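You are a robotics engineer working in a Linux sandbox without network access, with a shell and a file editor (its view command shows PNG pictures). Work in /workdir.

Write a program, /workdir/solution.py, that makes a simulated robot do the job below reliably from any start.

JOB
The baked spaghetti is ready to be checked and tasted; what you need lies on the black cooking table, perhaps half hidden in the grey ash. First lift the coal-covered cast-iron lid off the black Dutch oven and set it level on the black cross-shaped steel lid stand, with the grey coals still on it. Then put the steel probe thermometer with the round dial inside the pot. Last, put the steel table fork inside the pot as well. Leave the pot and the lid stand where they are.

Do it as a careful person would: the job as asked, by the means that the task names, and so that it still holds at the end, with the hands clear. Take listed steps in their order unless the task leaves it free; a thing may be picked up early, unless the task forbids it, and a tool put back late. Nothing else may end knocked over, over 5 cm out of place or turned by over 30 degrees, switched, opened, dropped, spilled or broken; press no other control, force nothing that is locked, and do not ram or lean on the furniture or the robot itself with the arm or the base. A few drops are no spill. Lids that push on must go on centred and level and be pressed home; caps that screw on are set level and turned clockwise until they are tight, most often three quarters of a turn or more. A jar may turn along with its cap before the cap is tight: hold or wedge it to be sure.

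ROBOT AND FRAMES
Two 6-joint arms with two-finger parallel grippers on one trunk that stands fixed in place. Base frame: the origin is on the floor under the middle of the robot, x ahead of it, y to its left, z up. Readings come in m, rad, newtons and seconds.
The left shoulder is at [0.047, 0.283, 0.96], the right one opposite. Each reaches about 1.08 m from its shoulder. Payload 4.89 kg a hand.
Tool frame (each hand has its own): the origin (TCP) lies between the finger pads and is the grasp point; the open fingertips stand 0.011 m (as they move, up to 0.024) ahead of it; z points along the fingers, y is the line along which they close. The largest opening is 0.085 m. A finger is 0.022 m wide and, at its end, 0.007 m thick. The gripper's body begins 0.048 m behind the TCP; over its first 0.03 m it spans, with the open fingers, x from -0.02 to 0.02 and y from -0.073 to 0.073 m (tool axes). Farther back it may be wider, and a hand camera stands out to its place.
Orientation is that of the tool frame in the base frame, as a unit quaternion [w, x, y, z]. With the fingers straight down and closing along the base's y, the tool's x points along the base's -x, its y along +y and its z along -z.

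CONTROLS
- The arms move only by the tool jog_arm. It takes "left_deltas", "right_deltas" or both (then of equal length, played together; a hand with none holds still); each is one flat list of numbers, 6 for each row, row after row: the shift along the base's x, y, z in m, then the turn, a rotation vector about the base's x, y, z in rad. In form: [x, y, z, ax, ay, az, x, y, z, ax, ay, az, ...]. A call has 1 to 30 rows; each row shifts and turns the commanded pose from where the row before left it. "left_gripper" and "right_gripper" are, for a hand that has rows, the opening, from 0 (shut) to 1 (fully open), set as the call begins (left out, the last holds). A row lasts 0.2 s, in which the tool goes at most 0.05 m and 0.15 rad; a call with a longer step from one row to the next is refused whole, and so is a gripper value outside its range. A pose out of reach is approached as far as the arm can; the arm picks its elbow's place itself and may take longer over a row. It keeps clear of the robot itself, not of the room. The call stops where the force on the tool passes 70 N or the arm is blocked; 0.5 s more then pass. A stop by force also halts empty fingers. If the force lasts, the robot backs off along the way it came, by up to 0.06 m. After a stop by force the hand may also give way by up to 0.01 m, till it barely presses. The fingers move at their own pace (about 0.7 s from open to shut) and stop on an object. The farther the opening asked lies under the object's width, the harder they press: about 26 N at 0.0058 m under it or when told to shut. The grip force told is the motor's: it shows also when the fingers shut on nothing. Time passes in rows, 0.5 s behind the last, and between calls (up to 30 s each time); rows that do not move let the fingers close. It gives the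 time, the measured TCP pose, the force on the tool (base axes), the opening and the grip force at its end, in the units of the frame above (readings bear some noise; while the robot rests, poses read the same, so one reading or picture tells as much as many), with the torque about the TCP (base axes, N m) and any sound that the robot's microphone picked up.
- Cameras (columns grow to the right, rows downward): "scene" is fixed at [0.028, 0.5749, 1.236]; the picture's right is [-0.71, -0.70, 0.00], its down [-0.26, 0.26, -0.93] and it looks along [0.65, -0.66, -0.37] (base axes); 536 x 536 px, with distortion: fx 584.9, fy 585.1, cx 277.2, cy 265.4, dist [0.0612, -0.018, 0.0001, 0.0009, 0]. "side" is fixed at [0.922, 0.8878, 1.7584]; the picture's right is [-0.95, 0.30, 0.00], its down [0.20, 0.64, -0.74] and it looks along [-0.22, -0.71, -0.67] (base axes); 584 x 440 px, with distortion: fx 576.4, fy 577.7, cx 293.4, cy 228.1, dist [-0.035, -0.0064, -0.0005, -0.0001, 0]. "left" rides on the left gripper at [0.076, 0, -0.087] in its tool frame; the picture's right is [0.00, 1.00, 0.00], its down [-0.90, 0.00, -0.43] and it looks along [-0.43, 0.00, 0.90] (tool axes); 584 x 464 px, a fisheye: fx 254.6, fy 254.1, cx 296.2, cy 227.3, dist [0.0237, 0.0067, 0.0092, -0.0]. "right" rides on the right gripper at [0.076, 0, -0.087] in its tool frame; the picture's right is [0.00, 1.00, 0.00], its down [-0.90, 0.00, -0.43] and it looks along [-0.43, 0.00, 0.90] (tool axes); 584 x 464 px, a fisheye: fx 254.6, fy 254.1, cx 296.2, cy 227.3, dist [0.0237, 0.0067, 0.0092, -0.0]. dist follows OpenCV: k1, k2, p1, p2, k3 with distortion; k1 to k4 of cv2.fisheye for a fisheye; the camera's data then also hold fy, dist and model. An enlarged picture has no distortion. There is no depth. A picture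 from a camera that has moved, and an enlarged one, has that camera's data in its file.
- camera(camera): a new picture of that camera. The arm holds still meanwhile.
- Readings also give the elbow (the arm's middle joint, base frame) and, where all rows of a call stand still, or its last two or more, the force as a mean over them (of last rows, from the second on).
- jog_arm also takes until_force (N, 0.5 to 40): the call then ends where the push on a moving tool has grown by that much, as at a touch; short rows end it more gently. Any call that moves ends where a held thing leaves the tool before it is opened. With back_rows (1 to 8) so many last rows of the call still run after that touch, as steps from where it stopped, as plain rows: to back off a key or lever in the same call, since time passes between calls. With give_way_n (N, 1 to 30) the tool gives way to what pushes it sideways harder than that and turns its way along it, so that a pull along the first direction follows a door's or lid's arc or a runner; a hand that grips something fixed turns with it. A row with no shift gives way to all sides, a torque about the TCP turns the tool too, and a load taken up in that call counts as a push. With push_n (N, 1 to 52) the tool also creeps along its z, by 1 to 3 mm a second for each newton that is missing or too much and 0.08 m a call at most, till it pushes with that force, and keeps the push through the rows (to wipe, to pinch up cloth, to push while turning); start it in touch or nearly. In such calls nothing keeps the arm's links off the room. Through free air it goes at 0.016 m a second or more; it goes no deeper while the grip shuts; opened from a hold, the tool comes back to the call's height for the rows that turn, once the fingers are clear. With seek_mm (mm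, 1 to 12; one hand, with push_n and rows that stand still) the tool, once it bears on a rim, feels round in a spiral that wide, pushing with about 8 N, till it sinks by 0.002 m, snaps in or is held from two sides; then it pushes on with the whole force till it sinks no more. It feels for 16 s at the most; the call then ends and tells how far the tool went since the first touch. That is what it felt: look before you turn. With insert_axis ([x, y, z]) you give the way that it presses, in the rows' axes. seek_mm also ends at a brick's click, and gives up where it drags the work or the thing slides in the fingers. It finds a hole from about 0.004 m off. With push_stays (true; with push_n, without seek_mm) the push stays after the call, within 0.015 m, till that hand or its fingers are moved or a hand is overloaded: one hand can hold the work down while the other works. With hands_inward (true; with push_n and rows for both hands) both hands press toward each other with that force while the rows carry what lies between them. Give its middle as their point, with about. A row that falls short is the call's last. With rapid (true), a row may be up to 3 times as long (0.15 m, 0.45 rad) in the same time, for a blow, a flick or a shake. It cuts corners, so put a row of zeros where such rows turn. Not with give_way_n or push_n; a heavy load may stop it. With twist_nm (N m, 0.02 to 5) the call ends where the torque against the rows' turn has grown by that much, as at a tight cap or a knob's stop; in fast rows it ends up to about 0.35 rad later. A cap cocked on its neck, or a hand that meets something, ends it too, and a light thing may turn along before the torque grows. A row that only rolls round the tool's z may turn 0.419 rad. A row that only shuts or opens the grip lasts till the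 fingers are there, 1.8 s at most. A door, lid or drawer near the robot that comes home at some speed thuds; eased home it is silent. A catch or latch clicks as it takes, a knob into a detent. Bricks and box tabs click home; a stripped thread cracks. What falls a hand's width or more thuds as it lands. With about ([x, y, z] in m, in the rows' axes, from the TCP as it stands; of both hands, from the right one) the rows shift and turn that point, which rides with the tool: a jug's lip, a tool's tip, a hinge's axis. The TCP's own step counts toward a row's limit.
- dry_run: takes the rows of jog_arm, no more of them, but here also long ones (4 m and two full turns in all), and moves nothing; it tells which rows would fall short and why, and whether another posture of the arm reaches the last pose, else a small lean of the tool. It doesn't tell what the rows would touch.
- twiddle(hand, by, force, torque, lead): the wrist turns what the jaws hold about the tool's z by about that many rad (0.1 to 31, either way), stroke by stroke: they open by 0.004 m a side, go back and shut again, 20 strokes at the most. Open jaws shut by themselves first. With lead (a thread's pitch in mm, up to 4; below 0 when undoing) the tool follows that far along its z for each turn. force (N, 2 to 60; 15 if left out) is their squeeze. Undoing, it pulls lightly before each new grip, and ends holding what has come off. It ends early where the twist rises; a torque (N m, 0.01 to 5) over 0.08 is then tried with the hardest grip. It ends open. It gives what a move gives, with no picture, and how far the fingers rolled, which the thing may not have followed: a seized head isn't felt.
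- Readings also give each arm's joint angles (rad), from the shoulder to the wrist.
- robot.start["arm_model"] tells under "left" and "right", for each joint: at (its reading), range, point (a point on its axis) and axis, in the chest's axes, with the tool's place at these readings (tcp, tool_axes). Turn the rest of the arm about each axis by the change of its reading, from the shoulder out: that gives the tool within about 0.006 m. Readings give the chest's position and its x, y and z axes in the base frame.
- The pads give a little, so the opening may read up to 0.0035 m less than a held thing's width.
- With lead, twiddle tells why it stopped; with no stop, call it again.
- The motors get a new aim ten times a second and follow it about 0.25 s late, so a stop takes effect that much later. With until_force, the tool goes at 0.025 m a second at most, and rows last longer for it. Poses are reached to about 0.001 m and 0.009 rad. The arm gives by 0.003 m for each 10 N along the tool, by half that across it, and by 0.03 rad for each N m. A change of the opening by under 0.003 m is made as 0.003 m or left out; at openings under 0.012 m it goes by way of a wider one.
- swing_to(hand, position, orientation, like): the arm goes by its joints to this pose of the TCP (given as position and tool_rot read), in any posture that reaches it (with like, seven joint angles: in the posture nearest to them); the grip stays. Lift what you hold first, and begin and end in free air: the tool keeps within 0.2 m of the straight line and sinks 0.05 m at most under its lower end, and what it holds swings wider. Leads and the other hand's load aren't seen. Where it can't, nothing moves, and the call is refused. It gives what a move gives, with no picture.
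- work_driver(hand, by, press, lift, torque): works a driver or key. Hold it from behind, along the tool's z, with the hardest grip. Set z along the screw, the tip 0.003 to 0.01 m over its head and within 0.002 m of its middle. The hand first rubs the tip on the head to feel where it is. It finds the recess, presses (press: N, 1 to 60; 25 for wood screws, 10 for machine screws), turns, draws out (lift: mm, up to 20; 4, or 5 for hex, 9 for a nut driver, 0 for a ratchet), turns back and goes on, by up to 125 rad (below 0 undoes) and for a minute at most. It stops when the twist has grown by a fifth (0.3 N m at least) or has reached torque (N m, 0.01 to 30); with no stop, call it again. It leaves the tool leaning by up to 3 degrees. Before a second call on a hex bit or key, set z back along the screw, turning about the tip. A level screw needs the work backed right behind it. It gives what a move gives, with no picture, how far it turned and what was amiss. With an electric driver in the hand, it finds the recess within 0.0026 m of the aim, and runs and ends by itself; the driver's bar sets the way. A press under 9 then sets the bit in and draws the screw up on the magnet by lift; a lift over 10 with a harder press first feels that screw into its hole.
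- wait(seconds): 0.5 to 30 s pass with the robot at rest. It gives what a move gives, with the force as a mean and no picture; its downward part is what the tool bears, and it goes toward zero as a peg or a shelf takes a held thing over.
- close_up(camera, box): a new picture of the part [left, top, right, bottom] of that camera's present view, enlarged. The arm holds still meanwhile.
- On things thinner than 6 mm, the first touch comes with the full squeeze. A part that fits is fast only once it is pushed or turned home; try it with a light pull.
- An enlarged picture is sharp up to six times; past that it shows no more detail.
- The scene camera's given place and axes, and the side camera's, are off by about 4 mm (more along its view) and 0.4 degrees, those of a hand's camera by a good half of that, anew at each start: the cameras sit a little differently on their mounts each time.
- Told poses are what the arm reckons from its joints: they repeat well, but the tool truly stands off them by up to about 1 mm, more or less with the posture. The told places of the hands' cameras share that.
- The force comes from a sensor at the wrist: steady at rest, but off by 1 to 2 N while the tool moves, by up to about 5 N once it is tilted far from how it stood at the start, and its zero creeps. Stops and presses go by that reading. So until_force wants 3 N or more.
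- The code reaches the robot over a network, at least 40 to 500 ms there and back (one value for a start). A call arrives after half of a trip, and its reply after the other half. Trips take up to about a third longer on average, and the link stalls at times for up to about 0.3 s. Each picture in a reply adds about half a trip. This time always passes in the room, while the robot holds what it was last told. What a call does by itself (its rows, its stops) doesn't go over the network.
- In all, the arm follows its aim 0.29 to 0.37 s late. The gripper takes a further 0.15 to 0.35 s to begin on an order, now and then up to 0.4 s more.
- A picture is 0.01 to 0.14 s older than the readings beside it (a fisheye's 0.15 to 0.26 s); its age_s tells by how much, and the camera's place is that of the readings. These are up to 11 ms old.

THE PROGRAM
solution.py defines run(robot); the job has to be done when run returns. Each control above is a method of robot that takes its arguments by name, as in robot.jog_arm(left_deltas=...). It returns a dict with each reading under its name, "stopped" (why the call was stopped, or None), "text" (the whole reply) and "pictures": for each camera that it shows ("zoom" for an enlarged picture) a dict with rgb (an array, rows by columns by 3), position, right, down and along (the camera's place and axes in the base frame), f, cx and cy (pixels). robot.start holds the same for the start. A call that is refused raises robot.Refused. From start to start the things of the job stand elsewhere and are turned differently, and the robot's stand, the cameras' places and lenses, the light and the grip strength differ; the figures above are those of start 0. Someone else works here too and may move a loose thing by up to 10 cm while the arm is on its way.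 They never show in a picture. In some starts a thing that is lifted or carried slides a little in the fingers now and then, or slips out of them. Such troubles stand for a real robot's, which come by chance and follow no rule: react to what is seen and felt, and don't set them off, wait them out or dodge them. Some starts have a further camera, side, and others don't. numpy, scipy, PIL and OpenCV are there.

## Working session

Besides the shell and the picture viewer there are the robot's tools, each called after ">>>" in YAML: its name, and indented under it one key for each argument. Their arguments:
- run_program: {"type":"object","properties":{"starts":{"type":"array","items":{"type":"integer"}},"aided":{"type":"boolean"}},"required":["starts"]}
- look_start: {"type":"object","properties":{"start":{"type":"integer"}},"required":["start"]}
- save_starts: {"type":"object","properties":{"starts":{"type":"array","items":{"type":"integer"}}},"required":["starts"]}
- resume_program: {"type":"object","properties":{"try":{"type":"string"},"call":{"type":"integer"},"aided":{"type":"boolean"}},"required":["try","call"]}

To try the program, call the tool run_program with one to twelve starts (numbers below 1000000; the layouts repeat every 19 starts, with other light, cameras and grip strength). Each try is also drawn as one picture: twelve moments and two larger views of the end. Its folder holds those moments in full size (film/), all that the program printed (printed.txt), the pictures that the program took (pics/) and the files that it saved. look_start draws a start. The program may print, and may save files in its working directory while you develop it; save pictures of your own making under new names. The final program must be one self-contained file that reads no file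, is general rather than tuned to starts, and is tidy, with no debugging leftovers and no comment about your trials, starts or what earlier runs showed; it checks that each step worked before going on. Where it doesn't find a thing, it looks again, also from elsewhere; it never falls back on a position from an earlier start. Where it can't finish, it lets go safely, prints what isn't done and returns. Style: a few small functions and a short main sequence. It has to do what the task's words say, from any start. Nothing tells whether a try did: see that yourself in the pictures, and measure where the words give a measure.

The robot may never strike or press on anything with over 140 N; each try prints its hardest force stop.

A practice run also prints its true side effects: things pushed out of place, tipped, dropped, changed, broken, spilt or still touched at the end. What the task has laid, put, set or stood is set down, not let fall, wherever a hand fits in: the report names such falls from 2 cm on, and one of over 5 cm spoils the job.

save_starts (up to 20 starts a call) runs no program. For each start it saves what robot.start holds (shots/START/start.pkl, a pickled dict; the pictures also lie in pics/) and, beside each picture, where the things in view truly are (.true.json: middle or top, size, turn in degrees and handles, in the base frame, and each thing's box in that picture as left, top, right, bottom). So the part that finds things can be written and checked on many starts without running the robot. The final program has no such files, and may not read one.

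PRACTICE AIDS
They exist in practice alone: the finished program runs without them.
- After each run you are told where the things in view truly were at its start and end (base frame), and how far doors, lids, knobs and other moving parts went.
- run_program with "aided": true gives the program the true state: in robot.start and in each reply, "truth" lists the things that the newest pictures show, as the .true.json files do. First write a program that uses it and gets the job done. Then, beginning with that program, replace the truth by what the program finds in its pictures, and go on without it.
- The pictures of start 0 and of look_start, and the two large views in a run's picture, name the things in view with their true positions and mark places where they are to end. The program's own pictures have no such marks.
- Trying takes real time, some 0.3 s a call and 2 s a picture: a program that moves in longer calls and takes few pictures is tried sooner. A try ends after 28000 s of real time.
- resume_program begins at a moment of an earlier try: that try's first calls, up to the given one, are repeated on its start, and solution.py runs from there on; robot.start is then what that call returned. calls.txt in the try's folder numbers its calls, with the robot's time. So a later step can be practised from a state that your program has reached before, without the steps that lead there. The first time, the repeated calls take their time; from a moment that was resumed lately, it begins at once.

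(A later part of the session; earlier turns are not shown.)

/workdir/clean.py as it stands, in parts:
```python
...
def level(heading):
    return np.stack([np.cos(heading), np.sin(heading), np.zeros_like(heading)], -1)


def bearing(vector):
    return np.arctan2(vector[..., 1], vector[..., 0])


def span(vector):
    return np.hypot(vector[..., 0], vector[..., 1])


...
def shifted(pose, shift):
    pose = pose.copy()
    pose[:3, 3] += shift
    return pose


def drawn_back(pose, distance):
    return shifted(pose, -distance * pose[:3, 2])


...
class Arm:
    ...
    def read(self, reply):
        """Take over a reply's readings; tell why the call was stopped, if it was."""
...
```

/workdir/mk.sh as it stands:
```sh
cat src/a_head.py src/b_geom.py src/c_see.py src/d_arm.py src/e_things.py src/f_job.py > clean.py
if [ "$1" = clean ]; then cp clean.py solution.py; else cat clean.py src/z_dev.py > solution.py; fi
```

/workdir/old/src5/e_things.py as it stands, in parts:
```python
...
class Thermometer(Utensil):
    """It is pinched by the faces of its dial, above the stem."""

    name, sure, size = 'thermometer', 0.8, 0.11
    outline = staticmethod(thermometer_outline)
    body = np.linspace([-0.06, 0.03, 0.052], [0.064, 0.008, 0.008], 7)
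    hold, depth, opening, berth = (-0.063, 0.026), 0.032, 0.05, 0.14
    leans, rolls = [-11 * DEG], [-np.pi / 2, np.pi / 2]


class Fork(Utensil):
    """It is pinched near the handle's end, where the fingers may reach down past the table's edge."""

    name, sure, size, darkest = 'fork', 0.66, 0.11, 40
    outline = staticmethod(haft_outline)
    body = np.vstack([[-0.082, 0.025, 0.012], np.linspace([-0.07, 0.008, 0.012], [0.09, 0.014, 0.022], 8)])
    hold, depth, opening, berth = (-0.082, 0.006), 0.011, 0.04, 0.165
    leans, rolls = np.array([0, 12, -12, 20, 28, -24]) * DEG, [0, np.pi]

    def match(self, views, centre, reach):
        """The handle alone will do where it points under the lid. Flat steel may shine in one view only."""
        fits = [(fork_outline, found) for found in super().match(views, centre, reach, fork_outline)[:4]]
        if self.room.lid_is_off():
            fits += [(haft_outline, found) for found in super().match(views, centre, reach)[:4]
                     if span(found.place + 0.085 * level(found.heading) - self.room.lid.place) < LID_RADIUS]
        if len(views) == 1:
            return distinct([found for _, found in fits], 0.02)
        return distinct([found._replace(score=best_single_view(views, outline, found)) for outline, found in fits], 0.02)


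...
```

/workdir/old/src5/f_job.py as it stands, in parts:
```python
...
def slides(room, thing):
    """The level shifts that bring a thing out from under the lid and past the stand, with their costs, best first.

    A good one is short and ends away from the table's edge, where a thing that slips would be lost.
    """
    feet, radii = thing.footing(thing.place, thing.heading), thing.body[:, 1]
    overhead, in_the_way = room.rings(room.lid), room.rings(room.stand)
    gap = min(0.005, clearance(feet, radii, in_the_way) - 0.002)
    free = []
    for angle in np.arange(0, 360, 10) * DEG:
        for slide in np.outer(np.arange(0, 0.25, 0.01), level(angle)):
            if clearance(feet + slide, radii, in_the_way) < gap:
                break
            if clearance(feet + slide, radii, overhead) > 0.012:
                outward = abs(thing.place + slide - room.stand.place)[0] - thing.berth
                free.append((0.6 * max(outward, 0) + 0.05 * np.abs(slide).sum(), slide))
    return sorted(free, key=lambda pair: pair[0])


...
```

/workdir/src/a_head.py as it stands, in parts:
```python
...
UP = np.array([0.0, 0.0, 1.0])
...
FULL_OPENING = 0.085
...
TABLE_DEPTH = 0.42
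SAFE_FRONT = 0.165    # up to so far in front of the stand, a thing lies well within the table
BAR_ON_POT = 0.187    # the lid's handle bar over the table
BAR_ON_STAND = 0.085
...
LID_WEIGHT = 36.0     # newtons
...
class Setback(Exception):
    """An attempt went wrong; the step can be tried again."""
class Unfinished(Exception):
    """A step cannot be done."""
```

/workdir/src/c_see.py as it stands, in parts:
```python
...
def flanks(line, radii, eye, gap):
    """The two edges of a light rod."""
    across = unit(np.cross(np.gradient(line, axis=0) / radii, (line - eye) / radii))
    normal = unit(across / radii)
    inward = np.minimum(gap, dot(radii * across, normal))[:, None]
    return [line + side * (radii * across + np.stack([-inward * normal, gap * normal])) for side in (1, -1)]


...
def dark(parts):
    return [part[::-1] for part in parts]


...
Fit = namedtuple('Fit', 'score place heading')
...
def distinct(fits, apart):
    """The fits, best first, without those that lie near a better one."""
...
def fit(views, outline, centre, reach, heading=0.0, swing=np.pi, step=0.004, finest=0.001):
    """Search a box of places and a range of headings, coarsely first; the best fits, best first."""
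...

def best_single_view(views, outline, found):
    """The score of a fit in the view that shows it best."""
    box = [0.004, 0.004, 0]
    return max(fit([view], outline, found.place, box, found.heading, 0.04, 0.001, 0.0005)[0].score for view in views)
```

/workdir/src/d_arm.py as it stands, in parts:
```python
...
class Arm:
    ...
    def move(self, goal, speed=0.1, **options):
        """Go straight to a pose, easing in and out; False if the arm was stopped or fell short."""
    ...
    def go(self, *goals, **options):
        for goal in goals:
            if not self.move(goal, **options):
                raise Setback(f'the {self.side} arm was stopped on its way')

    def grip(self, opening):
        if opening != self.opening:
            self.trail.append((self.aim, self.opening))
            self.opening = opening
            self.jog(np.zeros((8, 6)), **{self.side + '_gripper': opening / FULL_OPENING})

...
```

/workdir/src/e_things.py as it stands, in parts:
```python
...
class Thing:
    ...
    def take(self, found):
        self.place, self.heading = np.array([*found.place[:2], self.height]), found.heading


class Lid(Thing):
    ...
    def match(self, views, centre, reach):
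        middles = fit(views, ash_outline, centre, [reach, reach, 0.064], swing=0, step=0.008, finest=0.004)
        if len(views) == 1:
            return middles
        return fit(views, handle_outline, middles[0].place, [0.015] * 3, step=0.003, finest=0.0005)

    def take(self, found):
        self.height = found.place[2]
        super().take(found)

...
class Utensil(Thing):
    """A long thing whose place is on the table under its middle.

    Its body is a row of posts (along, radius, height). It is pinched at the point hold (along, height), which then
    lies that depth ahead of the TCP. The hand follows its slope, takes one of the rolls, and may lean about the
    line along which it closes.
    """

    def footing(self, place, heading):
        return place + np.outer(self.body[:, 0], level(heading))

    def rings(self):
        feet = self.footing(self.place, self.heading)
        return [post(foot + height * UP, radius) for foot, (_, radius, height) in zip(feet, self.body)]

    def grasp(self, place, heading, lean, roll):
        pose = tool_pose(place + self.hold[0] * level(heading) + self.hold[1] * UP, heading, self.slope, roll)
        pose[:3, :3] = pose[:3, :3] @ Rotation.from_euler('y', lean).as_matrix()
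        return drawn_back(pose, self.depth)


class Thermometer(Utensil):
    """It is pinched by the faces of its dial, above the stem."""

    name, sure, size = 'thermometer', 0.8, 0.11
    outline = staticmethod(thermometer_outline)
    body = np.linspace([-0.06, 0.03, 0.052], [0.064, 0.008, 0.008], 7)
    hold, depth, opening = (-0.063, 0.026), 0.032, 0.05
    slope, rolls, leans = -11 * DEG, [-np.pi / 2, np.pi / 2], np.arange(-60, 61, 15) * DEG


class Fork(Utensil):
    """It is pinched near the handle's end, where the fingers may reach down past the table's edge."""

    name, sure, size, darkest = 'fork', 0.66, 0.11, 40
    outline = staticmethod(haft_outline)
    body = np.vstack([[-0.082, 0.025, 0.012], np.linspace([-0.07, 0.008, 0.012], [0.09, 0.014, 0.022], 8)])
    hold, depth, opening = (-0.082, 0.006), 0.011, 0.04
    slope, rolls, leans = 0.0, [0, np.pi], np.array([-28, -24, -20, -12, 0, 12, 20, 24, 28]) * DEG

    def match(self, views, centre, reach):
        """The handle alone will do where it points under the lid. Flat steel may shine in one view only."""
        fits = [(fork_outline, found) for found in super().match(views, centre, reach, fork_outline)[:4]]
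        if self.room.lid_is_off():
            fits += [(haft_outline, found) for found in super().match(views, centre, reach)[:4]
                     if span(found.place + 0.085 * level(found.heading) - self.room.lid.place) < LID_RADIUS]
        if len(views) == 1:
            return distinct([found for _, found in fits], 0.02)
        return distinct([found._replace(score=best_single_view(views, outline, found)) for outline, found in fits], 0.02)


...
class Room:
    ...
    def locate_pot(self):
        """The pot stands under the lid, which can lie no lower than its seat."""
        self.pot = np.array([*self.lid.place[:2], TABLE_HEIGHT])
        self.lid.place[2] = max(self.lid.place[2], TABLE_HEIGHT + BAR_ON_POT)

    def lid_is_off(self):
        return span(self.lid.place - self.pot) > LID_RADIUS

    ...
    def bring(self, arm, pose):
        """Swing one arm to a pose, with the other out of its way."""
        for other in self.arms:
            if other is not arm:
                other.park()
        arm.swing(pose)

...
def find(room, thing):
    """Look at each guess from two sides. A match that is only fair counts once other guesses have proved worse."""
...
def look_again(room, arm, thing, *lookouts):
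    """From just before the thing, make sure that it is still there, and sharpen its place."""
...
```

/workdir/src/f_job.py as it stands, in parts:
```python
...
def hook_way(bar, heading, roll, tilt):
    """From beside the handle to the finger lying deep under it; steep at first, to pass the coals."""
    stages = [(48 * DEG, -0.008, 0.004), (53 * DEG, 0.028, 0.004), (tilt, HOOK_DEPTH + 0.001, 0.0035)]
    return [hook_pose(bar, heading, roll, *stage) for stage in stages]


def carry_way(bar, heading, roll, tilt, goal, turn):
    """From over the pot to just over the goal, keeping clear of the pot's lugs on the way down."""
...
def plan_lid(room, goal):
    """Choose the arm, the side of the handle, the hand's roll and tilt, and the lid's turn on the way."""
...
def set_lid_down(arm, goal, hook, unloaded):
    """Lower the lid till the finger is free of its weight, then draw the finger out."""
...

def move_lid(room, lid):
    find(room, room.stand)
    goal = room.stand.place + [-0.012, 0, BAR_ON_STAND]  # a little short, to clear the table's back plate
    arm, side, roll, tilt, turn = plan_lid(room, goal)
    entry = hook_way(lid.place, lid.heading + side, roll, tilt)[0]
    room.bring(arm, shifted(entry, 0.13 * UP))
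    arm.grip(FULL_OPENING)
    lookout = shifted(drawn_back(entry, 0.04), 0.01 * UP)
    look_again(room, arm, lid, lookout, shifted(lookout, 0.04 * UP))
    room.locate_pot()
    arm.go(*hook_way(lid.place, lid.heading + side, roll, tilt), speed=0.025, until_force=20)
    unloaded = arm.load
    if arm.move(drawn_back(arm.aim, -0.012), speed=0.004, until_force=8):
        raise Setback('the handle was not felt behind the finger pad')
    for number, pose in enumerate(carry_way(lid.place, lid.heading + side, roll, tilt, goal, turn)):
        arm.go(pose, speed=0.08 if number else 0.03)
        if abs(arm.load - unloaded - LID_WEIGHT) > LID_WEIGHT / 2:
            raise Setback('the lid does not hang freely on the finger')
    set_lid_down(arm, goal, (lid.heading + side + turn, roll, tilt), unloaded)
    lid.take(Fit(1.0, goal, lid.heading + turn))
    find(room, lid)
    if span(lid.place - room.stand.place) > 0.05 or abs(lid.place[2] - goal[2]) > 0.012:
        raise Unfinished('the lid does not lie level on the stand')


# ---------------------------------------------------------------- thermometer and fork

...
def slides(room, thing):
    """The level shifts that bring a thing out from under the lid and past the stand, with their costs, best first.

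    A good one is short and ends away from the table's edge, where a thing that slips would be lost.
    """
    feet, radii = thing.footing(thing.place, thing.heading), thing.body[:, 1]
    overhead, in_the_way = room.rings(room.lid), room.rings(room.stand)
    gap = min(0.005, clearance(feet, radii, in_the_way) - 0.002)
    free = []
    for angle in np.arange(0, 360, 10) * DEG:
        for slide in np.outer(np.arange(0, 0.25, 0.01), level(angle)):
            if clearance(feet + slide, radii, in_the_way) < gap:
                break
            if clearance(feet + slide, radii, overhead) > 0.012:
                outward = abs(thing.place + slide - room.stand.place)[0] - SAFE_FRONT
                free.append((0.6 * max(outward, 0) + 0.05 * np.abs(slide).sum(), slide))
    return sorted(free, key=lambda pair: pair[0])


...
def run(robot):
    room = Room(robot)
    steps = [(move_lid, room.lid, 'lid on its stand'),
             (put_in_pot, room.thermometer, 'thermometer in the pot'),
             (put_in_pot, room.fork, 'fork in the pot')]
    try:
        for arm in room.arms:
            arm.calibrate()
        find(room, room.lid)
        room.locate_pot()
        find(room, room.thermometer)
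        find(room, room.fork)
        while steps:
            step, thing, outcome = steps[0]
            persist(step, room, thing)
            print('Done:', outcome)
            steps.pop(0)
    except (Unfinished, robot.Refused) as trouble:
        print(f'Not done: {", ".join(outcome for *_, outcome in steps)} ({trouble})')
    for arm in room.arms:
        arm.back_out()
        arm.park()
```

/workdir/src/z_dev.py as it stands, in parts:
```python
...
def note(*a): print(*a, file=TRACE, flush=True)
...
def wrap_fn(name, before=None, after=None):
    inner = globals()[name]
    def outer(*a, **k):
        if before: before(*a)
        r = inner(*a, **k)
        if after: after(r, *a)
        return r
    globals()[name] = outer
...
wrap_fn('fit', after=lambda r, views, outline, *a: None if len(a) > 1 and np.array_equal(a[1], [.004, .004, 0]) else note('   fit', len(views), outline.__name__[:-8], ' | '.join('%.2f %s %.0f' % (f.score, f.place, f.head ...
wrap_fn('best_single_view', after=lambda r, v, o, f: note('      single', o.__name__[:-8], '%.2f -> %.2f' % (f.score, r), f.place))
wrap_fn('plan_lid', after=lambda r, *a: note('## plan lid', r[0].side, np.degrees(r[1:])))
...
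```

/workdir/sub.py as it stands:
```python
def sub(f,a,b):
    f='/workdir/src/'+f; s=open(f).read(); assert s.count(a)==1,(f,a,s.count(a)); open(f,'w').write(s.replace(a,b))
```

```bash
cd /workdir && grep -E "^## (DROP|LIES)|^## plan therm" runs/037_*/trace.txt | sed 's/runs.037_start//; s/.trace.txt:##//' | tr -s ' ' | cut -c1-150; awk '/LIES thermometer/{f=1} f' runs/037_start129/trace.txt | grep -E "fit|##|single" | cut -c1-130 | head -24
```

```text
125 plan thermometer right [ 0. -90.] [0.04 0. ] [ 0. -0.06 0.095] -164
125 DROP thermometer from 0.084 at [ 0.611 -0.073 0.7 ]
125 LIES thermometer [0.679, -0.102, 0.714] -133.0 119 from pot [-0.077 0.22 ] from stand [-0.091 -0.263]
125 plan thermometer right [ 0. -90.] [0. 0.] [ 0. -0.06 0.095] -163
125 DROP fork from 0.046 at [0.607 0.358 0.7 ]
125 LIES fork [0.597, 0.355, 0.709] 2.0 2 from pot [-0.159 0.677] from stand [-0.173 0.194]
126 plan thermometer right [ 0. -90.] [0.04 0. ] [0.03 0.052 0.095] -46
126 DROP thermometer from 0.169 at [ 0.711 -0.07 0.7 ]
126 LIES thermometer [0.793, -0.131, 0.714] -163.0 11 from pot [-0.002 0.234] from stand [-0.077 -0.292]
126 plan thermometer right [-15. -90.] [0. 0.] [0. 0.085 0.095] -194
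126 DROP fork from 0.038 at [0.712 0.355 0.7 ]
126 LIES fork [0.701, 0.356, 0.709] 1.0 1 from pot [-0.094 0.721] from stand [-0.169 0.195]
127 plan thermometer right [ 0. -90.] [0.04 0. ] [ 0. -0.06 0.095] -164
127 DROP thermometer from 0.089 at [ 0.561 -0.022 0.7 ]
127 LIES thermometer [0.652, -0.072, 0.714] -153.0 11 from pot [-0.006 0.239] from stand [-0.066 -0.285]
127 plan thermometer right [ 0. -90.] [0. 0.] [ 0. -0.06 0.095] -169
127 DROP fork from 0.060 at [0.556 0.408 0.7 ]
127 LIES fork [0.544, 0.401, 0.709] 0.0 2 from pot [-0.114 0.712] from stand [-0.174 0.188]
128 plan thermometer right [ 0. -90.] [0.038 0.014] [ 0. -0.06 0.095] -166
128 DROP thermometer from 0.132 at [ 0.608 -0.059 0.7 ]
128 LIES thermometer [0.639, 0.239, 0.014] 80.0 119 from pot [-0.139 0.485] from stand [-0.131 0.078]
129 plan thermometer right [ 0. -90.] [0.04 0. ] [ 0. -0.06 0.095] -166
129 DROP thermometer from 0.086 at [ 0.56 -0.123 0.7 ]
129 LIES thermometer [0.697, -0.206, 0.714] -143.0 119 from pot [0.036 0.195] from stand [-0.022 -0.317]
129 plan thermometer right [30. 90.] [-0.069 0.04 ] [ 0.042 -0.074 0.095] -143
129 DROP fork from 0.032 at [0.562 0.306 0.7 ]
129 LIES fork [0.55, 0.309, 0.709] 4.0 1 from pot [-0.111 0.71 ] from stand [-0.169 0.198]
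130 plan thermometer right [ 0. -90.] [0.04 0. ] [ 0. -0.06 0.095] -166
130 DROP thermometer from 0.085 at [ 0.659 -0.12 0.7 ]
130 LIES thermometer [0.75, 0.47, 0.014] 99.0 119 from pot [-0.042 0.872] from stand [-0.07 0.357]
## LIES thermometer [0.697, -0.206, 0.714] -143.0 119 from pot [0.036 0.195] from stand [-0.022 -0.317]
   fit 2 thermometer 0.58 [ 0.666 -0.222  0.699] 19 | 0.48 [ 0.502 -0.186  0.687] -87 | 0.41 [ 0.502 -0.067  0.686] 87
   fit 1 thermometer 0.56 [0.507 0.113 0.7  ] -92 | 0.53 [0.937 0.425 0.7  ] -162 | 0.52 [0.8   0.405 0.7  ] 1
   fit 1 thermometer 0.59 [ 0.704 -0.2    0.7  ] 37 | 0.51 [ 0.503 -0.184  0.7  ] -91 | 0.49 [ 0.656 -0.228  0.7  ] 30
   fit 2 thermometer 0.94 [ 0.698 -0.206  0.699] -143 | 0.58 [ 0.72  -0.2    0.682] 28 | 0.53 [ 0.725 -0.184  0.706] -142
## found thermometer [ 0.698 -0.206  0.7  ] -143 ERR [ 1. -0.  0.] -0.2
## plan fork right [0. 0.] [0.   0.15] [0.017 0.03  0.095] 0
## plan thermometer right [30. 90.] [-0.069  0.04 ] [ 0.042 -0.074  0.095] -143
   fit 1 thermometer 0.93 [ 0.695 -0.205  0.7  ] -143
## again thermometer [ 0.695 -0.205  0.7  ] -143 ERR [-2.  1.  0.] -0.2
## plan fork right [0. 0.] [0.   0.15] [0.017 0.03  0.095] 0
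   fit 1 haft 0.59 [0.562 0.156 0.7  ] 1
## again fork [0.562 0.156 0.7  ] 1 ERR [2. 1. 0.] 1.1
## DROP fork from 0.032 at [0.562 0.306 0.7  ]
## LIES fork [0.55, 0.309, 0.709] 4.0 1 from pot [-0.111  0.71 ] from stand [-0.169  0.198]
   fit 2 fork 0.63 [0.551 0.31  0.7  ] 3 | 0.48 [0.485 0.305 0.7  ] -176 | 0.42 [0.606 0.24  0.703] -48
   fit 2 haft 0.78 [0.551 0.309 0.696] 3 | 0.67 [0.576 0.35  0.699] -180 | 0.66 [0.485 0.305 0.701] -176
      single fork 0.63 -> 0.68 [0.551 0.31  0.7  ]
      single fork 0.48 -> 0.44 [0.485 0.305 0.7  ]
      single fork 0.42 -> 0.45 [0.606 0.24  0.703]
      single fork 0.42 -> 0.40 [0.65  0.349 0.704]
## found fork [0.551 0.31  0.7  ] 3 ERR [1. 1. 0.] -0.6
## plan fork right [0. 0.] [0.01 0.  ] [0.017 0.03  0.095] 3
   fit 1 haft 0.74 [0.548 0.307 0.7  ] 2
```

```bash
cd /workdir && python3 - <<'E'
from sub import sub
sub('e_things.py',"hold, depth, opening = (-0.063, 0.026), 0.032, 0.05","hold, depth, opening, berth = (-0.063, 0.026), 0.032, 0.05, 0.14")
sub('e_things.py',"hold, depth, opening = (-0.082, 0.006), 0.011, 0.04","hold, depth, opening, berth = (-0.082, 0.006), 0.011, 0.04, 0.165")
sub('e_things.py',"    line along which it closes.\n","    line along which it closes. Up to its berth in front of the stand, it lies well within the table.\n")
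sub('f_job.py',"- SAFE_FRONT","- thing.berth")
sub('a_head.py',"SAFE_FRONT = 0.165    # up to so far in front of the stand, a thing lies well within the table\n","")
E
sh mk.sh; awk 'length>120{print FILENAME":"FNR": "$0}' src/[a-f]_*.py; python3 -m pyflakes clean.py 2>&1 | head; python3 - <<'E'
import re,ast
s=open('/workdir/clean.py').read()
names=set(re.findall(r'^(?:def|class) (\w+)|^(\w+) =|^    def (\w+)',s,re.M))
for n in sorted({x for t in names for x in t if x}):
    if len(re.findall(r'\b'+n+r'\b',s))<2: print('unused',n)
t=ast.parse(s)
print(sorted([(f.end_lineno-f.lineno+1,f.name) for f in ast.walk(t) if isinstance(f,ast.FunctionDef)])[::-1][:8], len(s.splitlines()))
E
```

```text
src/c_see.py:49:     return dark([flank for arm in arms for flank in flanks(arm, np.array([0.0025, 0.0025, 0.013]), eye, max(gap, 0.004))])
src/d_arm.py:55:         links = [(elbow, cuff + 0.02 * (cuff - elbow)), (cuff, knee), (knee - 0.02 * neck, wrist), (wrist, wrist + 0.14 * z)]
src/d_arm.py:106:             stopped = self.read(self.robot.swing_to(hand=self.side, position=goal[:3, 3].tolist(), orientation=turn, like=like))
src/d_arm.py:134:         middle = [self.lens['cx'], self.lens['cy']] + self.lens['f'] * np.arctan2(span(ray), ray[2]) * level(bearing(ray))[:2]
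src/e_things.py:99:         return distinct([found._replace(score=best_single_view(views, outline, found)) for outline, found in fits], 0.02)
src/e_things.py:196:                 seen = fit(thing.views + near, thing.outline, thing.place, [0.006] * 3, thing.heading, 0.06, 0.001, 0.0005)[0]
src/f_job.py:45:             way = way_in[-1:] + carry_way(bar, heading, roll, tilt, goal, turn) + hook_way(goal, heading + turn, roll, tilt)[::-1]
python3.13: No module named pyflakes
unused run
[(23, 'move_lid'), (22, 'run'), (22, 'posture'), (20, 'plan_lid'), (18, '__init__'), (17, 'slides'), (15, 'put_in_pot'), (15, 'plan_thing')] 925
```

```bash
cd /workdir && for d in runs/02[6-9]_* runs/03*; do awk '/## plan lid/{f=1} f&&/## found lid \[/{print}' $d/trace.txt 2>/dev/null | tail -1; done | python3 -c "
import sys,re,numpy as np
z=[];e=[]
for l in sys.stdin:
    v=re.findall(r'\[(.*?)\]',l); p=list(map(float,v[0].split()))
    if p[2]<.83: z.append(p[2]-.785)
z=np.sort(z)*1000; print(len(z),z[:5],z[-5:],z.std())"
python3 - <<'E'
from sub import sub
sub('c_see.py',"    return dark([flank for arm in arms for flank in flanks(arm, np.array([0.0025, 0.0025, 0.013]), eye, max(gap, 0.004))])","    radii = np.array([0.0025, 0.0025, 0.013])\n    return dark([flank for arm in arms for flank in flanks(arm, radii, eye, max(gap, 0.004))])")
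sub('d_arm.py',"links = [(elbow, cuff + 0.02 * (cuff - elbow)), (cuff, knee), (knee - 0.02 * neck, wrist), (wrist, wrist + 0.14 * z)]","links = [(elbow, cuff + 0.02 * (cuff - elbow)), (cuff, knee),\n                 (knee - 0.02 * neck, wrist), (wrist, wrist + 0.14 * z)]")
sub('d_arm.py','''            stopped = self.read(self.robot.swing_to(hand=self.side, position=goal[:3, 3].tolist(), orientation=turn, like=like))
            self.aim = self.pose if stopped else goal
''','''            reply = self.robot.swing_to(hand=self.side, position=goal[:3, 3].tolist(), orientation=turn, like=like)
            self.aim = self.pose if self.read(reply) else goal
''')
sub('d_arm.py',"        middle = [self.lens['cx'], self.lens['cy']] + self.lens['f'] * np.arctan2(span(ray), ray[2]) * level(bearing(ray))[:2]\n","        off_axis = np.arctan2(span(ray), ray[2]) * level(bearing(ray))[:2]\n        middle = [self.lens['cx'], self.lens['cy']] + self.lens['f'] * off_axis\n")
sub('e_things.py','''        if len(views) == 1:
            return distinct([found for _, found in fits], 0.02)
        return distinct([found._replace(score=best_single_view(views, outline, found)) for outline, found in fits], 0.02)
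''','''        return distinct([in_best_view(views, *pair) for pair in fits], 0.02)
''')
sub('c_see.py','''def best_single_view(views, outline, found):
    """The score of a fit in the view that shows it best."""
    box = [0.004, 0.004, 0]
    return max(fit([view], outline, found.place, box, found.heading, 0.04, 0.001, 0.0005)[0].score for view in views)
''','''def in_best_view(views, outline, found):
    """A fit to several views, rated by the one that shows it best."""
    if len(views) == 1:
        return found
    alone = [fit([view], outline, found.place, [0.004, 0.004, 0], found.heading, 0.04, 0.001, 0.0005) for view in views]
    return found._replace(score=max(fits[0].score for fits in alone))
''')
sub('z_dev.py',"wrap_fn('best_single_view', after=lambda r, v, o, f: note('      single', o.__name__[:-8], '%.2f -> %.2f' % (f.score, r), f.place))","wrap_fn('in_best_view', after=lambda r, v, o, f: len(v) > 1 and note('      single', o.__name__[:-8], '%.2f -> %.2f' % (f.score, r.score), f.place))")
sub('e_things.py',"                seen = fit(thing.views + near, thing.outline, thing.place, [0.006] * 3, thing.heading, 0.06, 0.001, 0.0005)[0]\n","                views = thing.views + near\n                seen = fit(views, thing.outline, thing.place, [0.006] * 3, thing.heading, 0.06, 0.001, 0.0005)[0]\n")
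sub('f_job.py','''            way = way_in[-1:] + carry_way(bar, heading, roll, tilt, goal, turn) + hook_way(goal, heading + turn, roll, tilt)[::-1]
''','''            way_out = hook_way(goal, heading + turn, roll, tilt)[::-1]
            way = way_in[-1:] + carry_way(bar, heading, roll, tilt, goal, turn) + way_out
''')
s=open('/workdir/src/f_job.py').read()
a=s.index('def move_lid'); b=s.index('# ---------------------------------------------------------------- thermometer and fork')
s=s[:a]+'''def hook_lid(room, arm, side, roll, tilt):
    """Slip the lower finger under the handle till the bar is felt in its notch. Tell the load without the lid."""
    lid = room.lid
    entry = hook_way(lid.place, lid.heading + side, roll, tilt)[0]
    room.bring(arm, shifted(entry, 0.13 * UP))
    arm.grip(FULL_OPENING)
    lookout = shifted(drawn_back(entry, 0.04), 0.01 * UP)
    look_again(room, arm, lid, lookout, shifted(lookout, 0.04 * UP))
    room.locate_pot()
    arm.go(*hook_way(lid.place, lid.heading + side, roll, tilt), speed=0.025, until_force=20)
    unloaded = arm.load
    if arm.move(drawn_back(arm.aim, -0.012), speed=0.004, until_force=8):
        raise Setback('the handle was not felt behind the finger pad')
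    return unloaded


def carry_lid(room, lid):
    goal = room.stand.place + [-0.012, 0, BAR_ON_STAND]  # a little short, to clear the table's back plate
    arm, side, roll, tilt, turn = plan_lid(room, goal)
    unloaded = hook_lid(room, arm, side, roll, tilt)
    for number, pose in enumerate(carry_way(lid.place, lid.heading + side, roll, tilt, goal, turn)):
        arm.go(pose, speed=0.08 if number else 0.03)
        if abs(arm.load - unloaded - LID_WEIGHT) > LID_WEIGHT / 2:
            raise Setback('the lid does not hang freely on the finger')
    set_lid_down(arm, goal, (lid.heading + side + turn, roll, tilt), unloaded)
    lid.take(Fit(1.0, goal, lid.heading + turn))


def put_on_stand(room, lid):
    if not room.lid_is_off():
        find(room, room.stand)
        carry_lid(room, lid)
        find(room, lid)
    offset = lid.place - room.stand.place
    if span(offset) > 0.05 or abs(offset[2] - BAR_ON_STAND) > 0.016:
        raise Unfinished('the lid does not lie level on the stand')


'''+s[b:]
s=s.replace('(move_lid, room.lid','(put_on_stand, room.lid')
open('/workdir/src/f_job.py','w').write(s)
E
grep -n "self.aim = self.pose if self.read" src/d_arm.py; sh mk.sh; awk 'length>120{print FILENAME":"FNR": "$0}' src/[a-f]_*.py; python3 -c "import clean"
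```

```text
75 [-16.  -8.  -7.  -6.  -6.] [4. 4. 5. 5. 5.] 3.5386375281392666
108:            self.aim = self.pose if self.read(reply) else goal
```

```bash
cd /workdir && grep -E "## found lid \[.* 0\.769" runs/0[23]*/trace.txt | cut -c1-130
```

```text
runs/029_start97/trace.txt:## found lid [0.848 0.266 0.769] 106 ERR [ 3.5 -4.  -9. ] 2.1
```

>>> run_program:
  starts: [131,132,133,134,135,136,137,138,139,140,141,142]
  aided: true

```text
start 131: the program ran to its end; ended at 326 s after 117 calls; force stops 0; side effects: none; picture: runs/038_start131/film.png
truly, at the start (base frame, m): dutch oven lid middle [0.685, -0.325, 0.863], turned 175.0 degrees; lid stand top top [0.72, 0.21, 0.737], turned -135.0 degrees; probe thermometer middle [0.52, -0.021, 0.714], turned -90.0 degrees; dutch oven middle [0.686, -0.323, 0.777], turned 175.0 degrees; fork middle [0.56, 0.255, 0.71], turned 0.0 degrees; ashed coal middle [0.58, -0.245, 0.858], turned 149.0 degrees; ashed coal middle [0.56, -0.296, 0.856], turned -67.0 degrees; ashed coal middle [0.626, -0.215, 0.86], turned -110.0 degrees; ashed coal middle [0.56, -0.352, 0.862], turned 71.0 degrees; ashed coal middle [0.615, -0.314, 0.861], turned -82.0 degrees; ashed coal middle [0.652, -0.279, 0.858], turned -98.0 degrees; ashed coal middle [0.678, -0.231, 0.859], turned -145.0 degrees; ashed coal middle [0.636, -0.373, 0.861], turned 29.0 degrees; ashed coal middle [0.589, -0.406, 0.86], turned -8.0 degrees; ashed coal middle [0.721, -0.269, 0.86], turned 60.0 degrees; ashed coal middle [0.723, -0.202, 0.858], turned -36.0 degrees
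truly, at the end (base frame, m): dutch oven lid middle [0.706, 0.207, 0.761], turned 175.0 degrees; lid stand top top [0.72, 0.21, 0.737], turned -135.0 degrees; probe thermometer middle [0.681, -0.406, 0.81], turned -169.0 degrees; dutch oven middle [0.686, -0.323, 0.777], turned 175.0 degrees; fork middle [0.702, -0.295, 0.806], turned -15.0 degrees
truly, parts that move: thermometer needle turns from -83 (shut) to 186 (open) degrees: -0.6 at the start, -0.6 to -0.6 on the way, -0.6 at the end; wire bail turns from 0 (shut) to 90 (open) degrees: -0 at the start, -0 to -0 on the way, -0 at the end
Done: lid on its stand
Done: thermometer in the pot
Done: fork in the pot

start 132: the program ran to its end; ended at 295 s after 120 calls; force stops 0; side effects: none; picture: runs/038_start132/film.png
truly, at the start (base frame, m): dutch oven lid middle [0.725, -0.324, 0.863], turned 179.0 degrees; lid stand top top [0.77, 0.21, 0.737], turned -135.0 degrees; probe thermometer middle [0.57, -0.021, 0.714], turned -90.0 degrees; dutch oven middle [0.726, -0.323, 0.777], turned 180.0 degrees; fork middle [0.61, 0.255, 0.71], turned 0.0 degrees; ashed coal middle [0.613, -0.254, 0.858], turned 154.0 degrees; ashed coal middle [0.598, -0.307, 0.856], turned -62.0 degrees; ashed coal middle [0.603, -0.362, 0.862], turned 76.0 degrees; ashed coal middle [0.657, -0.22, 0.86], turned -105.0 degrees; ashed coal middle [0.654, -0.32, 0.861], turned -77.0 degrees; ashed coal middle [0.689, -0.282, 0.858], turned -93.0 degrees; ashed coal middle [0.637, -0.414, 0.86], turned -3.0 degrees; ashed coal middle [0.68, -0.377, 0.861], turned 34.0 degrees; ashed coal middle [0.711, -0.232, 0.859], turned -140.0 degrees; ashed coal middle [0.756, -0.266, 0.86], turned 65.0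 degrees; ashed coal middle [0.753, -0.199, 0.858], turned -31.0 degrees
truly, at the end (base frame, m): dutch oven lid middle [0.755, 0.212, 0.761], turned -156.0 degrees; lid stand top top [0.77, 0.21, 0.737], turned -135.0 degrees; probe thermometer middle [0.722, -0.368, 0.798], turned -165.0 degrees; dutch oven middle [0.726, -0.323, 0.777], turned 179.0 degrees; fork middle [0.746, -0.295, 0.806], turned -1.0 degrees
truly, parts that move: thermometer needle turns from -83 (shut) to 186 (open) degrees: -0.6 at the start, -0.6 to -0.6 on the way, -0.6 at the end; wire bail turns from 0 (shut) to 90 (open) degrees: -0 at the start, -0 to -0 on the way, -0 at the end
Done: lid on its stand
Done: thermometer in the pot
Done: fork in the pot

start 133: the program ran to its end; ended at 320 s after 122 calls; force stops 0; side effects: none; picture: runs/038_start133/film.png
truly, at the start (base frame, m): dutch oven lid middle [0.78, -0.179, 0.863], turned 91.0 degrees; lid stand top top [0.77, 0.16, 0.737], turned -135.0 degrees; probe thermometer middle [0.57, -0.071, 0.714], turned -90.0 degrees; dutch oven middle [0.782, -0.18, 0.777], turned 91.0 degrees; fork middle [0.61, 0.205, 0.71], turned 0.0 degrees; ashed coal middle [0.65, -0.204, 0.857], turned -106.0 degrees; ashed coal middle [0.657, -0.152, 0.857], turned 153.0 degrees; ashed coal middle [0.696, -0.214, 0.861], turned -76.0 degrees; ashed coal middle [0.689, -0.27, 0.857], turned 163.0 degrees; wire bail middle [0.687, -0.18, 0.835], turned to -0.0 degrees (shut 0.0, open 90.0); ashed coal middle [0.688, -0.094, 0.86], turned -92.0 degrees; ashed coal middle [0.726, -0.136, 0.861], turned -54.0 degrees; ashed coal middle [0.746, -0.225, 0.858], turned 38.0 degrees; ashed coal middle [0.738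, -0.301, 0.86], turned -164.0 degrees; ashed coal middle [0.739, -0.058, 0.862], turned -12.0 degrees; ashed coal middle [0.789, -0.256, 0.86], turned -74.0 degrees
truly, at the end (base frame, m): dutch oven lid middle [0.755, 0.16, 0.761], turned -153.0 degrees; lid stand top top [0.77, 0.16, 0.737], turned -135.0 degrees; probe thermometer middle [0.78, -0.242, 0.807], turned -167.0 degrees; dutch oven middle [0.782, -0.18, 0.777], turned 91.0 degrees; fork middle [0.8, -0.149, 0.804], turned 0.0 degrees
truly, parts that move: wire bail turns from 0 (shut) to 90 (open) degrees: -0 at the start, -0 to -0 on the way, -0 at the end; thermometer needle turns from -83 (shut) to 186 (open) degrees: -0.6 at the start, -0.6 to 26.8 on the way, 26.8 at the end
Done: lid on its stand
Done: thermometer in the pot
Done: fork in the pot

start 134: the program ran to its end; ended at 316 s after 117 calls; force stops 0; side effects: none; picture: runs/038_start134/film.png
truly, at the start (base frame, m): dutch oven lid middle [0.649, -0.236, 0.863], turned -177.0 degrees; lid stand top top [0.72, 0.26, 0.737], turned -135.0 degrees; probe thermometer middle [0.52, 0.029, 0.714], turned -90.0 degrees; dutch oven middle [0.65, -0.234, 0.777], turned -177.0 degrees; fork middle [0.56, 0.305, 0.71], turned 0.0 degrees; ashed coal middle [0.575, -0.135, 0.86], turned -102.0 degrees; ashed coal middle [0.534, -0.172, 0.858], turned 158.0 degrees; ashed coal middle [0.61, -0.195, 0.858], turned -90.0 degrees; ashed coal middle [0.629, -0.144, 0.859], turned -136.0 degrees; ashed coal middle [0.578, -0.236, 0.861], turned -74.0 degrees; ashed coal middle [0.522, -0.226, 0.856], turned -58.0 degrees; ashed coal middle [0.529, -0.28, 0.862], turned 79.0 degrees; ashed coal middle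 [0.676, -0.175, 0.86], turned 68.0 degrees; ashed coal middle [0.669, -0.109, 0.858], turned -28.0 degrees; ashed coal middle [0.607, -0.291, 0.861], turned 37.0 degrees; ashed coal middle [0.566, -0.33, 0.86], turned 0.0 degrees
truly, at the end (base frame, m): dutch oven lid middle [0.708, 0.258, 0.761], turned -177.0 degrees; lid stand top top [0.72, 0.26, 0.737], turned -135.0 degrees; probe thermometer middle [0.648, -0.284, 0.799], turned -166.0 degrees; dutch oven middle [0.65, -0.234, 0.777], turned -177.0 degrees; fork middle [0.665, -0.198, 0.806], turned -3.0 degrees
truly, parts that move: thermometer needle turns from -83 (shut) to 186 (open) degrees: -0.6 at the start, -0.6 to 26.8 on the way, 26.8 at the end; wire bail turns from 0 (shut) to 90 (open) degrees: -0 at the start, -0 to -0 on the way, -0 at the end
Done: lid on its stand
Done: thermometer in the pot
Done: fork in the pot

start 135: the program ran to its end; ended at 308 s after 119 calls; force stops 0; side effects: none; picture: runs/038_start135/film.png
truly, at the start (base frame, m): dutch oven lid middle [0.831, -0.273, 0.863], turned 180.0 degrees; lid stand top top [0.87, 0.21, 0.737], turned -135.0 degrees; probe thermometer middle [0.67, -0.021, 0.714], turned -90.0 degrees; dutch oven middle [0.832, -0.271, 0.777], turned 180.0 degrees; fork middle [0.71, 0.255, 0.71], turned 0.0 degrees; ashed coal middle [0.704, -0.256, 0.856], turned -61.0 degrees; ashed coal middle [0.709, -0.311, 0.862], turned 76.0 degrees; ashed coal middle [0.719, -0.203, 0.858], turned 155.0 degrees; ashed coal middle [0.76, -0.269, 0.861], turned -77.0 degrees; ashed coal middle [0.762, -0.169, 0.86], turned -105.0 degrees; ashed coal middle [0.743, -0.363, 0.86], turned -3.0 degrees; ashed coal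 middle [0.794, -0.23, 0.858], turned -93.0 degrees; ashed coal middle [0.786, -0.326, 0.861], turned 34.0 degrees; ashed coal middle [0.816, -0.181, 0.859], turned -139.0 degrees; ashed coal middle [0.8, -0.395, 0.857], turned -118.0 degrees; ashed coal middle [0.861, -0.214, 0.86], turned 65.0 degrees
truly, at the end (base frame, m): dutch oven lid middle [0.859, 0.212, 0.761], turned 121.0 degrees; lid stand top top [0.87, 0.21, 0.737], turned -135.0 degrees; probe thermometer middle [0.801, -0.328, 0.804], turned -16.0 degrees; dutch oven middle [0.832, -0.271, 0.777], turned 180.0 degrees; fork middle [0.851, -0.248, 0.805], turned -30.0 degrees
truly, parts that move: thermometer needle turns from -83 (shut) to 186 (open) degrees: -0.6 at the start, -0.6 to 26.8 on the way, 26.5 at the end; wire bail turns from 0 (shut) to 90 (open) degrees: -0 at the start, -0 to -0 on the way, -0 at the end
Done: lid on its stand
Done: thermometer in the pot
Done: fork in the pot

start 136: the program ran to its end; ended at 322 s after 120 calls; force stops 0; side effects: none; picture: runs/038_start136/film.png
truly, at the start (base frame, m): dutch oven lid middle [0.736, -0.304, 0.865], turned 94.0 degrees; lid stand top top [0.72, 0.11, 0.737], turned -135.0 degrees; probe thermometer middle [0.52, -0.121, 0.714], turned -90.0 degrees; dutch oven middle [0.737, -0.305, 0.777], turned 94.0 degrees; fork middle [0.56, 0.155, 0.71], turned 0.0 degrees; ashed coal middle [0.612, -0.283, 0.858], turned 155.0 degrees; ashed coal middle [0.64, -0.224, 0.861], turned -89.0 degrees; ashed coal middle [0.606, -0.336, 0.858], turned -103.0 degrees; ashed coal middle [0.68, -0.264, 0.863], turned -51.0 degrees; ashed coal middle [0.654, -0.343, 0.862], turned -73.0 degrees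; ashed coal middle [0.689, -0.185, 0.863], turned -9.0 degrees; wire bail middle [0.641, -0.31, 0.835], turned to -0.0 degrees (shut 0.0, open 90.0); ashed coal middle [0.651, -0.399, 0.858], turned 166.0 degrees; ashed coal middle [0.704, -0.352, 0.86], turned 41.0 degrees; ashed coal middle [0.735, -0.233, 0.863], turned -162.0 degrees; ashed coal middle [0.743, -0.176, 0.858], turned -147.0 degrees
truly, at the end (base frame, m): dutch oven lid middle [0.709, 0.113, 0.761], turned -155.0 degrees; lid stand top top [0.72, 0.11, 0.737], turned -135.0 degrees; probe thermometer middle [0.737, -0.365, 0.807], turned -167.0 degrees; dutch oven middle [0.737, -0.305, 0.777], turned 94.0 degrees; fork middle [0.755, -0.273, 0.804], turned 0.0 degrees
truly, parts that move: wire bail turns from 0 (shut) to 90 (open) degrees: -0 at the start, -0 to -0 on the way, -0 at the end; thermometer needle turns from -83 (shut) to 186 (open) degrees: -0.6 at the start, -0.6 to 26.7 on the way, 26.7 at the end
Done: lid on its stand
Done: thermometer in the pot
Done: fork in the pot

start 137: the program ran to its end; ended at 343 s after 118 calls; force stops 0; side effects: none; picture: runs/038_start137/film.png
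truly, at the start (base frame, m): dutch oven lid middle [0.886, -0.323, 0.865], turned 93.0 degrees; lid stand top top [0.87, 0.16, 0.737], turned -135.0 degrees; probe thermometer middle [0.67, -0.071, 0.714], turned -90.0 degrees; dutch oven middle [0.887, -0.324, 0.777], turned 93.0 degrees; fork middle [0.71, 0.205, 0.71], turned 0.0 degrees; ashed coal middle [0.755, -0.353, 0.858], turned -104.0 degrees; ashed coal middle [0.762, -0.301, 0.858], turned 157.0 degrees; ashed coal middle [0.804, -0.361, 0.862], turned -72.0 degrees; ashed coal middle [0.799, -0.416, 0.857], turned 164.0 degrees; wire bail middle [0.792, -0.327, 0.835], turned to -0.0 degrees (shut 0.0, open 90.0); ashed coal middle [0.792, -0.241, 0.861], turned -90.0 degrees; ashed coal middle [0.831, -0.282, 0.863], turned -53.0 degrees; ashed coal middle [0.854, -0.371, 0.86], turned 40.0 degrees; ashed coal middle [0.848, -0.446, 0.861], turned -162.0 degrees; ashed coal middle [0.841, -0.204, 0.863], turned -10.0 degrees; ashed coal middle [0.897, -0.4, 0.862], turned -72.0 degrees
truly, at the end (base frame, m): dutch oven lid middle [0.859, 0.159, 0.761], turned 118.0 degrees; lid stand top top [0.87, 0.16, 0.737], turned -135.0 degrees; probe thermometer middle [0.919, -0.269, 0.805], turned -48.0 degrees; dutch oven middle [0.887, -0.324, 0.777], turned 93.0 degrees; fork middle [0.898, -0.352, 0.806], turned -15.0 degrees
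truly, parts that move: wire bail turns from 0 (shut) to 90 (open) degrees: -0 at the start, -0 to -0 on the way, -0 at the end; thermometer needle turns from -83 (shut) to 186 (open) degrees: -0.6 at the start, -0.6 to -0.6 on the way, -0.6 at the end
Done: lid on its stand
Done: thermometer in the pot
Done: fork in the pot

start 138: the program ran to its end; ended at 322 s after 118 calls; force stops 0; side effects: none; picture: runs/038_start138/film.png
truly, at the start (base frame, m): dutch oven lid middle [0.748, -0.274, 0.863], turned 2.0 degrees; lid stand top top [0.82, 0.21, 0.737], turned -135.0 degrees; probe thermometer middle [0.62, -0.021, 0.714], turned -90.0 degrees; dutch oven middle [0.747, -0.275, 0.777], turned 2.0 degrees; fork middle [0.66, 0.255, 0.71], turned 0.0 degrees; ashed coal middle [0.62, -0.292, 0.857], turned 30.0 degrees; ashed coal middle [0.632, -0.342, 0.862], turned 93.0 degrees; ashed coal middle [0.626, -0.233, 0.86], turned 107.0 degrees; ashed coal middle [0.671, -0.283, 0.86], turned -163.0 degrees; ashed coal middle [0.673, -0.375, 0.856], turned -18.0 degrees; ashed coal middle [0.656, -0.183, 0.857], turned 73.0 degrees; ashed coal middle [0.701, -0.24, 0.858], turned -52.0 degrees; ashed coal middle [0.72, -0.333, 0.86], turned -112.0 degrees; ashed coal middle [0.712, -0.19, 0.861], turned -165.0 degrees; ashed coal middle [0.726, -0.4, 0.858], turned 152.0 degrees; ashed coal middle [0.766, -0.365, 0.859], turned 43.0 degrees
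truly, at the end (base frame, m): dutch oven lid middle [0.805, 0.207, 0.761], turned 2.0 degrees; lid stand top top [0.82, 0.21, 0.737], turned -135.0 degrees; probe thermometer middle [0.745, -0.355, 0.806], turned -162.0 degrees; dutch oven middle [0.747, -0.275, 0.777], turned 2.0 degrees; fork middle [0.766, -0.245, 0.804], turned -13.0 degrees
truly, parts that move: wire bail turns from 0 (shut) to 90 (open) degrees: -0 at the start, -0 to -0 on the way, -0 at the end; thermometer needle turns from -83 (shut) to 186 (open) degrees: -0.6 at the start, -0.6 to -0.6 on the way, -0.6 at the end
Done: lid on its stand
Done: thermometer in the pot
Done: fork in the pot

start 139: the program ran to its end; ended at 326 s after 116 calls; force stops 0; side effects: none; picture: runs/038_start139/film.png
truly, at the start (base frame, m): dutch oven lid middle [0.82, -0.371, 0.863], turned -180.0 degrees; lid stand top top [0.87, 0.16, 0.737], turned -135.0 degrees; probe thermometer middle [0.67, -0.071, 0.714], turned -90.0 degrees; dutch oven middle [0.821, -0.369, 0.777], turned -180.0 degrees; fork middle [0.71, 0.205, 0.71], turned 0.0 degrees
truly, at the end (base frame, m): dutch oven lid middle [0.861, 0.161, 0.761], turned 120.0 degrees; lid stand top top [0.87, 0.16, 0.737], turned -135.0 degrees; probe thermometer middle [0.763, -0.207, 0.769], turned 170.0 degrees; dutch oven middle [0.821, -0.369, 0.777], turned -180.0 degrees; fork middle [0.833, -0.402, 0.805], turned -14.0 degrees
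truly, parts that move: thermometer needle turns from -83 (shut) to 186 (open) degrees: -0.6 at the start, -0.6 to -0.6 on the way, -0.6 at the end; wire bail turns from 0 (shut) to 90 (open) degrees: -0 at the start, -0 to -0 on the way, -0 at the end
Done: lid on its stand
The thermometer slipped out over the food and fell into the pot.
Done: thermometer in the pot
Done: fork in the pot

start 140: the program ran to its end; ended at 347 s after 143 calls; force stops 0; side effects: none; picture: runs/038_start140/film.png
truly, at the start (base frame, m): dutch oven lid middle [0.756, -0.357, 0.863], turned -92.0 degrees; lid stand top top [0.82, 0.16, 0.737], turned -135.0 degrees; probe thermometer middle [0.62, -0.071, 0.714], turned -90.0 degrees; dutch oven middle [0.755, -0.356, 0.777], turned -92.0 degrees; fork middle [0.66, 0.205, 0.71], turned 0.0 degrees; ashed coal middle [0.632, -0.327, 0.858], turned 58.0 degrees; ashed coal middle [0.66, -0.276, 0.856], turned -112.0 degrees; ashed coal middle [0.664, -0.37, 0.859], turned -51.0 degrees; ashed coal middle [0.695, -0.238, 0.862], turned 0.0 degrees; ashed coal middle [0.699, -0.325, 0.86], turned 154.0 degrees; ashed coal middle [0.65, -0.424, 0.86], turned -17.0 degrees; ashed coal middle [0.713, -0.393, 0.858], turned -4.0 degrees; ashed coal middle [0.752, -0.28, 0.86], turned 103.0 degrees; ashed coal middle [0.746, -0.229, 0.857], turned -63.0 degrees; ashed coal middle [0.684, -0.467, 0.858], turned -117.0 degrees; ashed coal middle [0.751, -0.428, 0.861], turned 12.0 degrees
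truly, at the end (base frame, m): dutch oven lid middle [0.81, 0.161, 0.761], turned -62.0 degrees; lid stand top top [0.82, 0.16, 0.737], turned -135.0 degrees; probe thermometer middle [0.752, -0.405, 0.8], turned -160.0 degrees; dutch oven middle [0.755, -0.356, 0.777], turned -92.0 degrees; fork middle [0.78, -0.327, 0.805], turned 0.0 degrees
truly, parts that move: thermometer needle turns from -83 (shut) to 186 (open) degrees: -0.6 at the start, -0.6 to -0.6 on the way, -0.6 at the end; wire bail turns from 0 (shut) to 90 (open) degrees: -0 at the start, -0 to -0 on the way, -0 at the end
Trying again, as the right arm was stopped on its way.
Done: lid on its stand
Done: thermometer in the pot
Done: fork in the pot

start 141: the program ran to its end; ended at 296 s after 118 calls; force stops 0; side effects: none; picture: runs/038_start141/film.png
truly, at the start (base frame, m): dutch oven lid middle [0.888, -0.44, 0.863], turned -10.0 degrees; lid stand top top [0.93, -0.059, 0.737], turned -38.0 degrees; probe thermometer middle [0.72, -0.171, 0.714], turned -90.0 degrees; dutch oven middle [0.887, -0.441, 0.777], turned -10.0 degrees; fork middle [0.76, 0.105, 0.71], turned 0.0 degrees; ashed coal middle [0.761, -0.483, 0.862], turned 82.0 degrees; ashed coal middle [0.76, -0.432, 0.857], turned 18.0 degrees; ashed coal middle [0.777, -0.375, 0.86], turned 95.0 degrees; ashed coal middle [0.795, -0.524, 0.856], turned -30.0 degrees; ashed coal middle [0.811, -0.433, 0.86], turned -175.0 degrees; ashed coal middle [0.817, -0.332, 0.857], turned 61.0 degrees; ashed coal middle [0.849, -0.492, 0.86], turned -124.0 degrees; ashed coal middle [0.85, -0.397, 0.858], turned -63.0 degrees; ashed coal middle [0.841, -0.559, 0.858], turned 140.0 degrees; ashed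 coal middle [0.87, -0.35, 0.861], turned -177.0 degrees; ashed coal middle [0.888, -0.533, 0.859], turned 31.0 degrees
truly, at the end (base frame, m): dutch oven lid middle [0.92, -0.054, 0.761], turned 6.0 degrees; lid stand top top [0.93, -0.059, 0.737], turned -38.0 degrees; probe thermometer middle [0.887, -0.494, 0.804], turned -162.0 degrees; dutch oven middle [0.887, -0.441, 0.777], turned -10.0 degrees; fork middle [0.904, -0.41, 0.804], turned 0.0 degrees
truly, parts that move: wire bail turns from 0 (shut) to 90 (open) degrees: -0 at the start, -0 to -0 on the way, -0 at the end; thermometer needle turns from -83 (shut) to 186 (open) degrees: -0.6 at the start, -0.6 to -0.6 on the way, -0.6 at the end
Done: lid on its stand
Done: thermometer in the pot
Done: fork in the pot

start 142: the program ran to its end; ended at 313 s after 118 calls; force stops 0; side effects: none; picture: runs/038_start142/film.png
truly, at the start (base frame, m): dutch oven lid middle [0.933, -0.405, 0.863], turned -89.0 degrees; lid stand top top [0.92, 0.06, 0.737], turned -135.0 degrees; probe thermometer middle [0.72, -0.171, 0.714], turned -90.0 degrees; dutch oven middle [0.933, -0.405, 0.777], turned -89.0 degrees; fork middle [0.76, 0.105, 0.71], turned 0.0 degrees; ashed coal middle [0.808, -0.381, 0.858], turned 61.0 degrees; ashed coal middle [0.832, -0.477, 0.86], turned -14.0 degrees; ashed coal middle [0.842, -0.422, 0.859], turned -48.0 degrees; ashed coal middle [0.834, -0.329, 0.856], turned -109.0 degrees; ashed coal middle [0.866, -0.519, 0.858], turned -114.0 degrees; ashed coal middle [0.874, -0.376, 0.86], turned 157.0 degrees; ashed coal middle [0.892, -0.443, 0.858], turned -2.0 degrees; ashed coal middle [0.867, -0.289, 0.862], turned 2.0 degrees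; ashed coal middle [0.931, -0.476, 0.861], turned 14.0 degrees; ashed coal middle [0.919, -0.532, 0.856], turned 30.0 degrees; ashed coal middle [0.925, -0.328, 0.86], turned 106.0 degrees
truly, at the end (base frame, m): dutch oven lid middle [0.91, 0.063, 0.761], turned -60.0 degrees; lid stand top top [0.92, 0.06, 0.737], turned -135.0 degrees; probe thermometer middle [0.933, -0.455, 0.8], turned -159.0 degrees; dutch oven middle [0.933, -0.405, 0.777], turned -89.0 degrees; fork middle [0.954, -0.376, 0.806], turned 0.0 degrees
truly, parts that move: thermometer needle turns from -83 (shut) to 186 (open) degrees: -0.6 at the start, -0.6 to -0.6 on the way, -0.6 at the end; wire bail turns from 0 (shut) to 90 (open) degrees: -0 at the start, -0 to -0 on the way, -0 at the end
Done: lid on its stand
Done: thermometer in the pot
Done: fork in the pot
```

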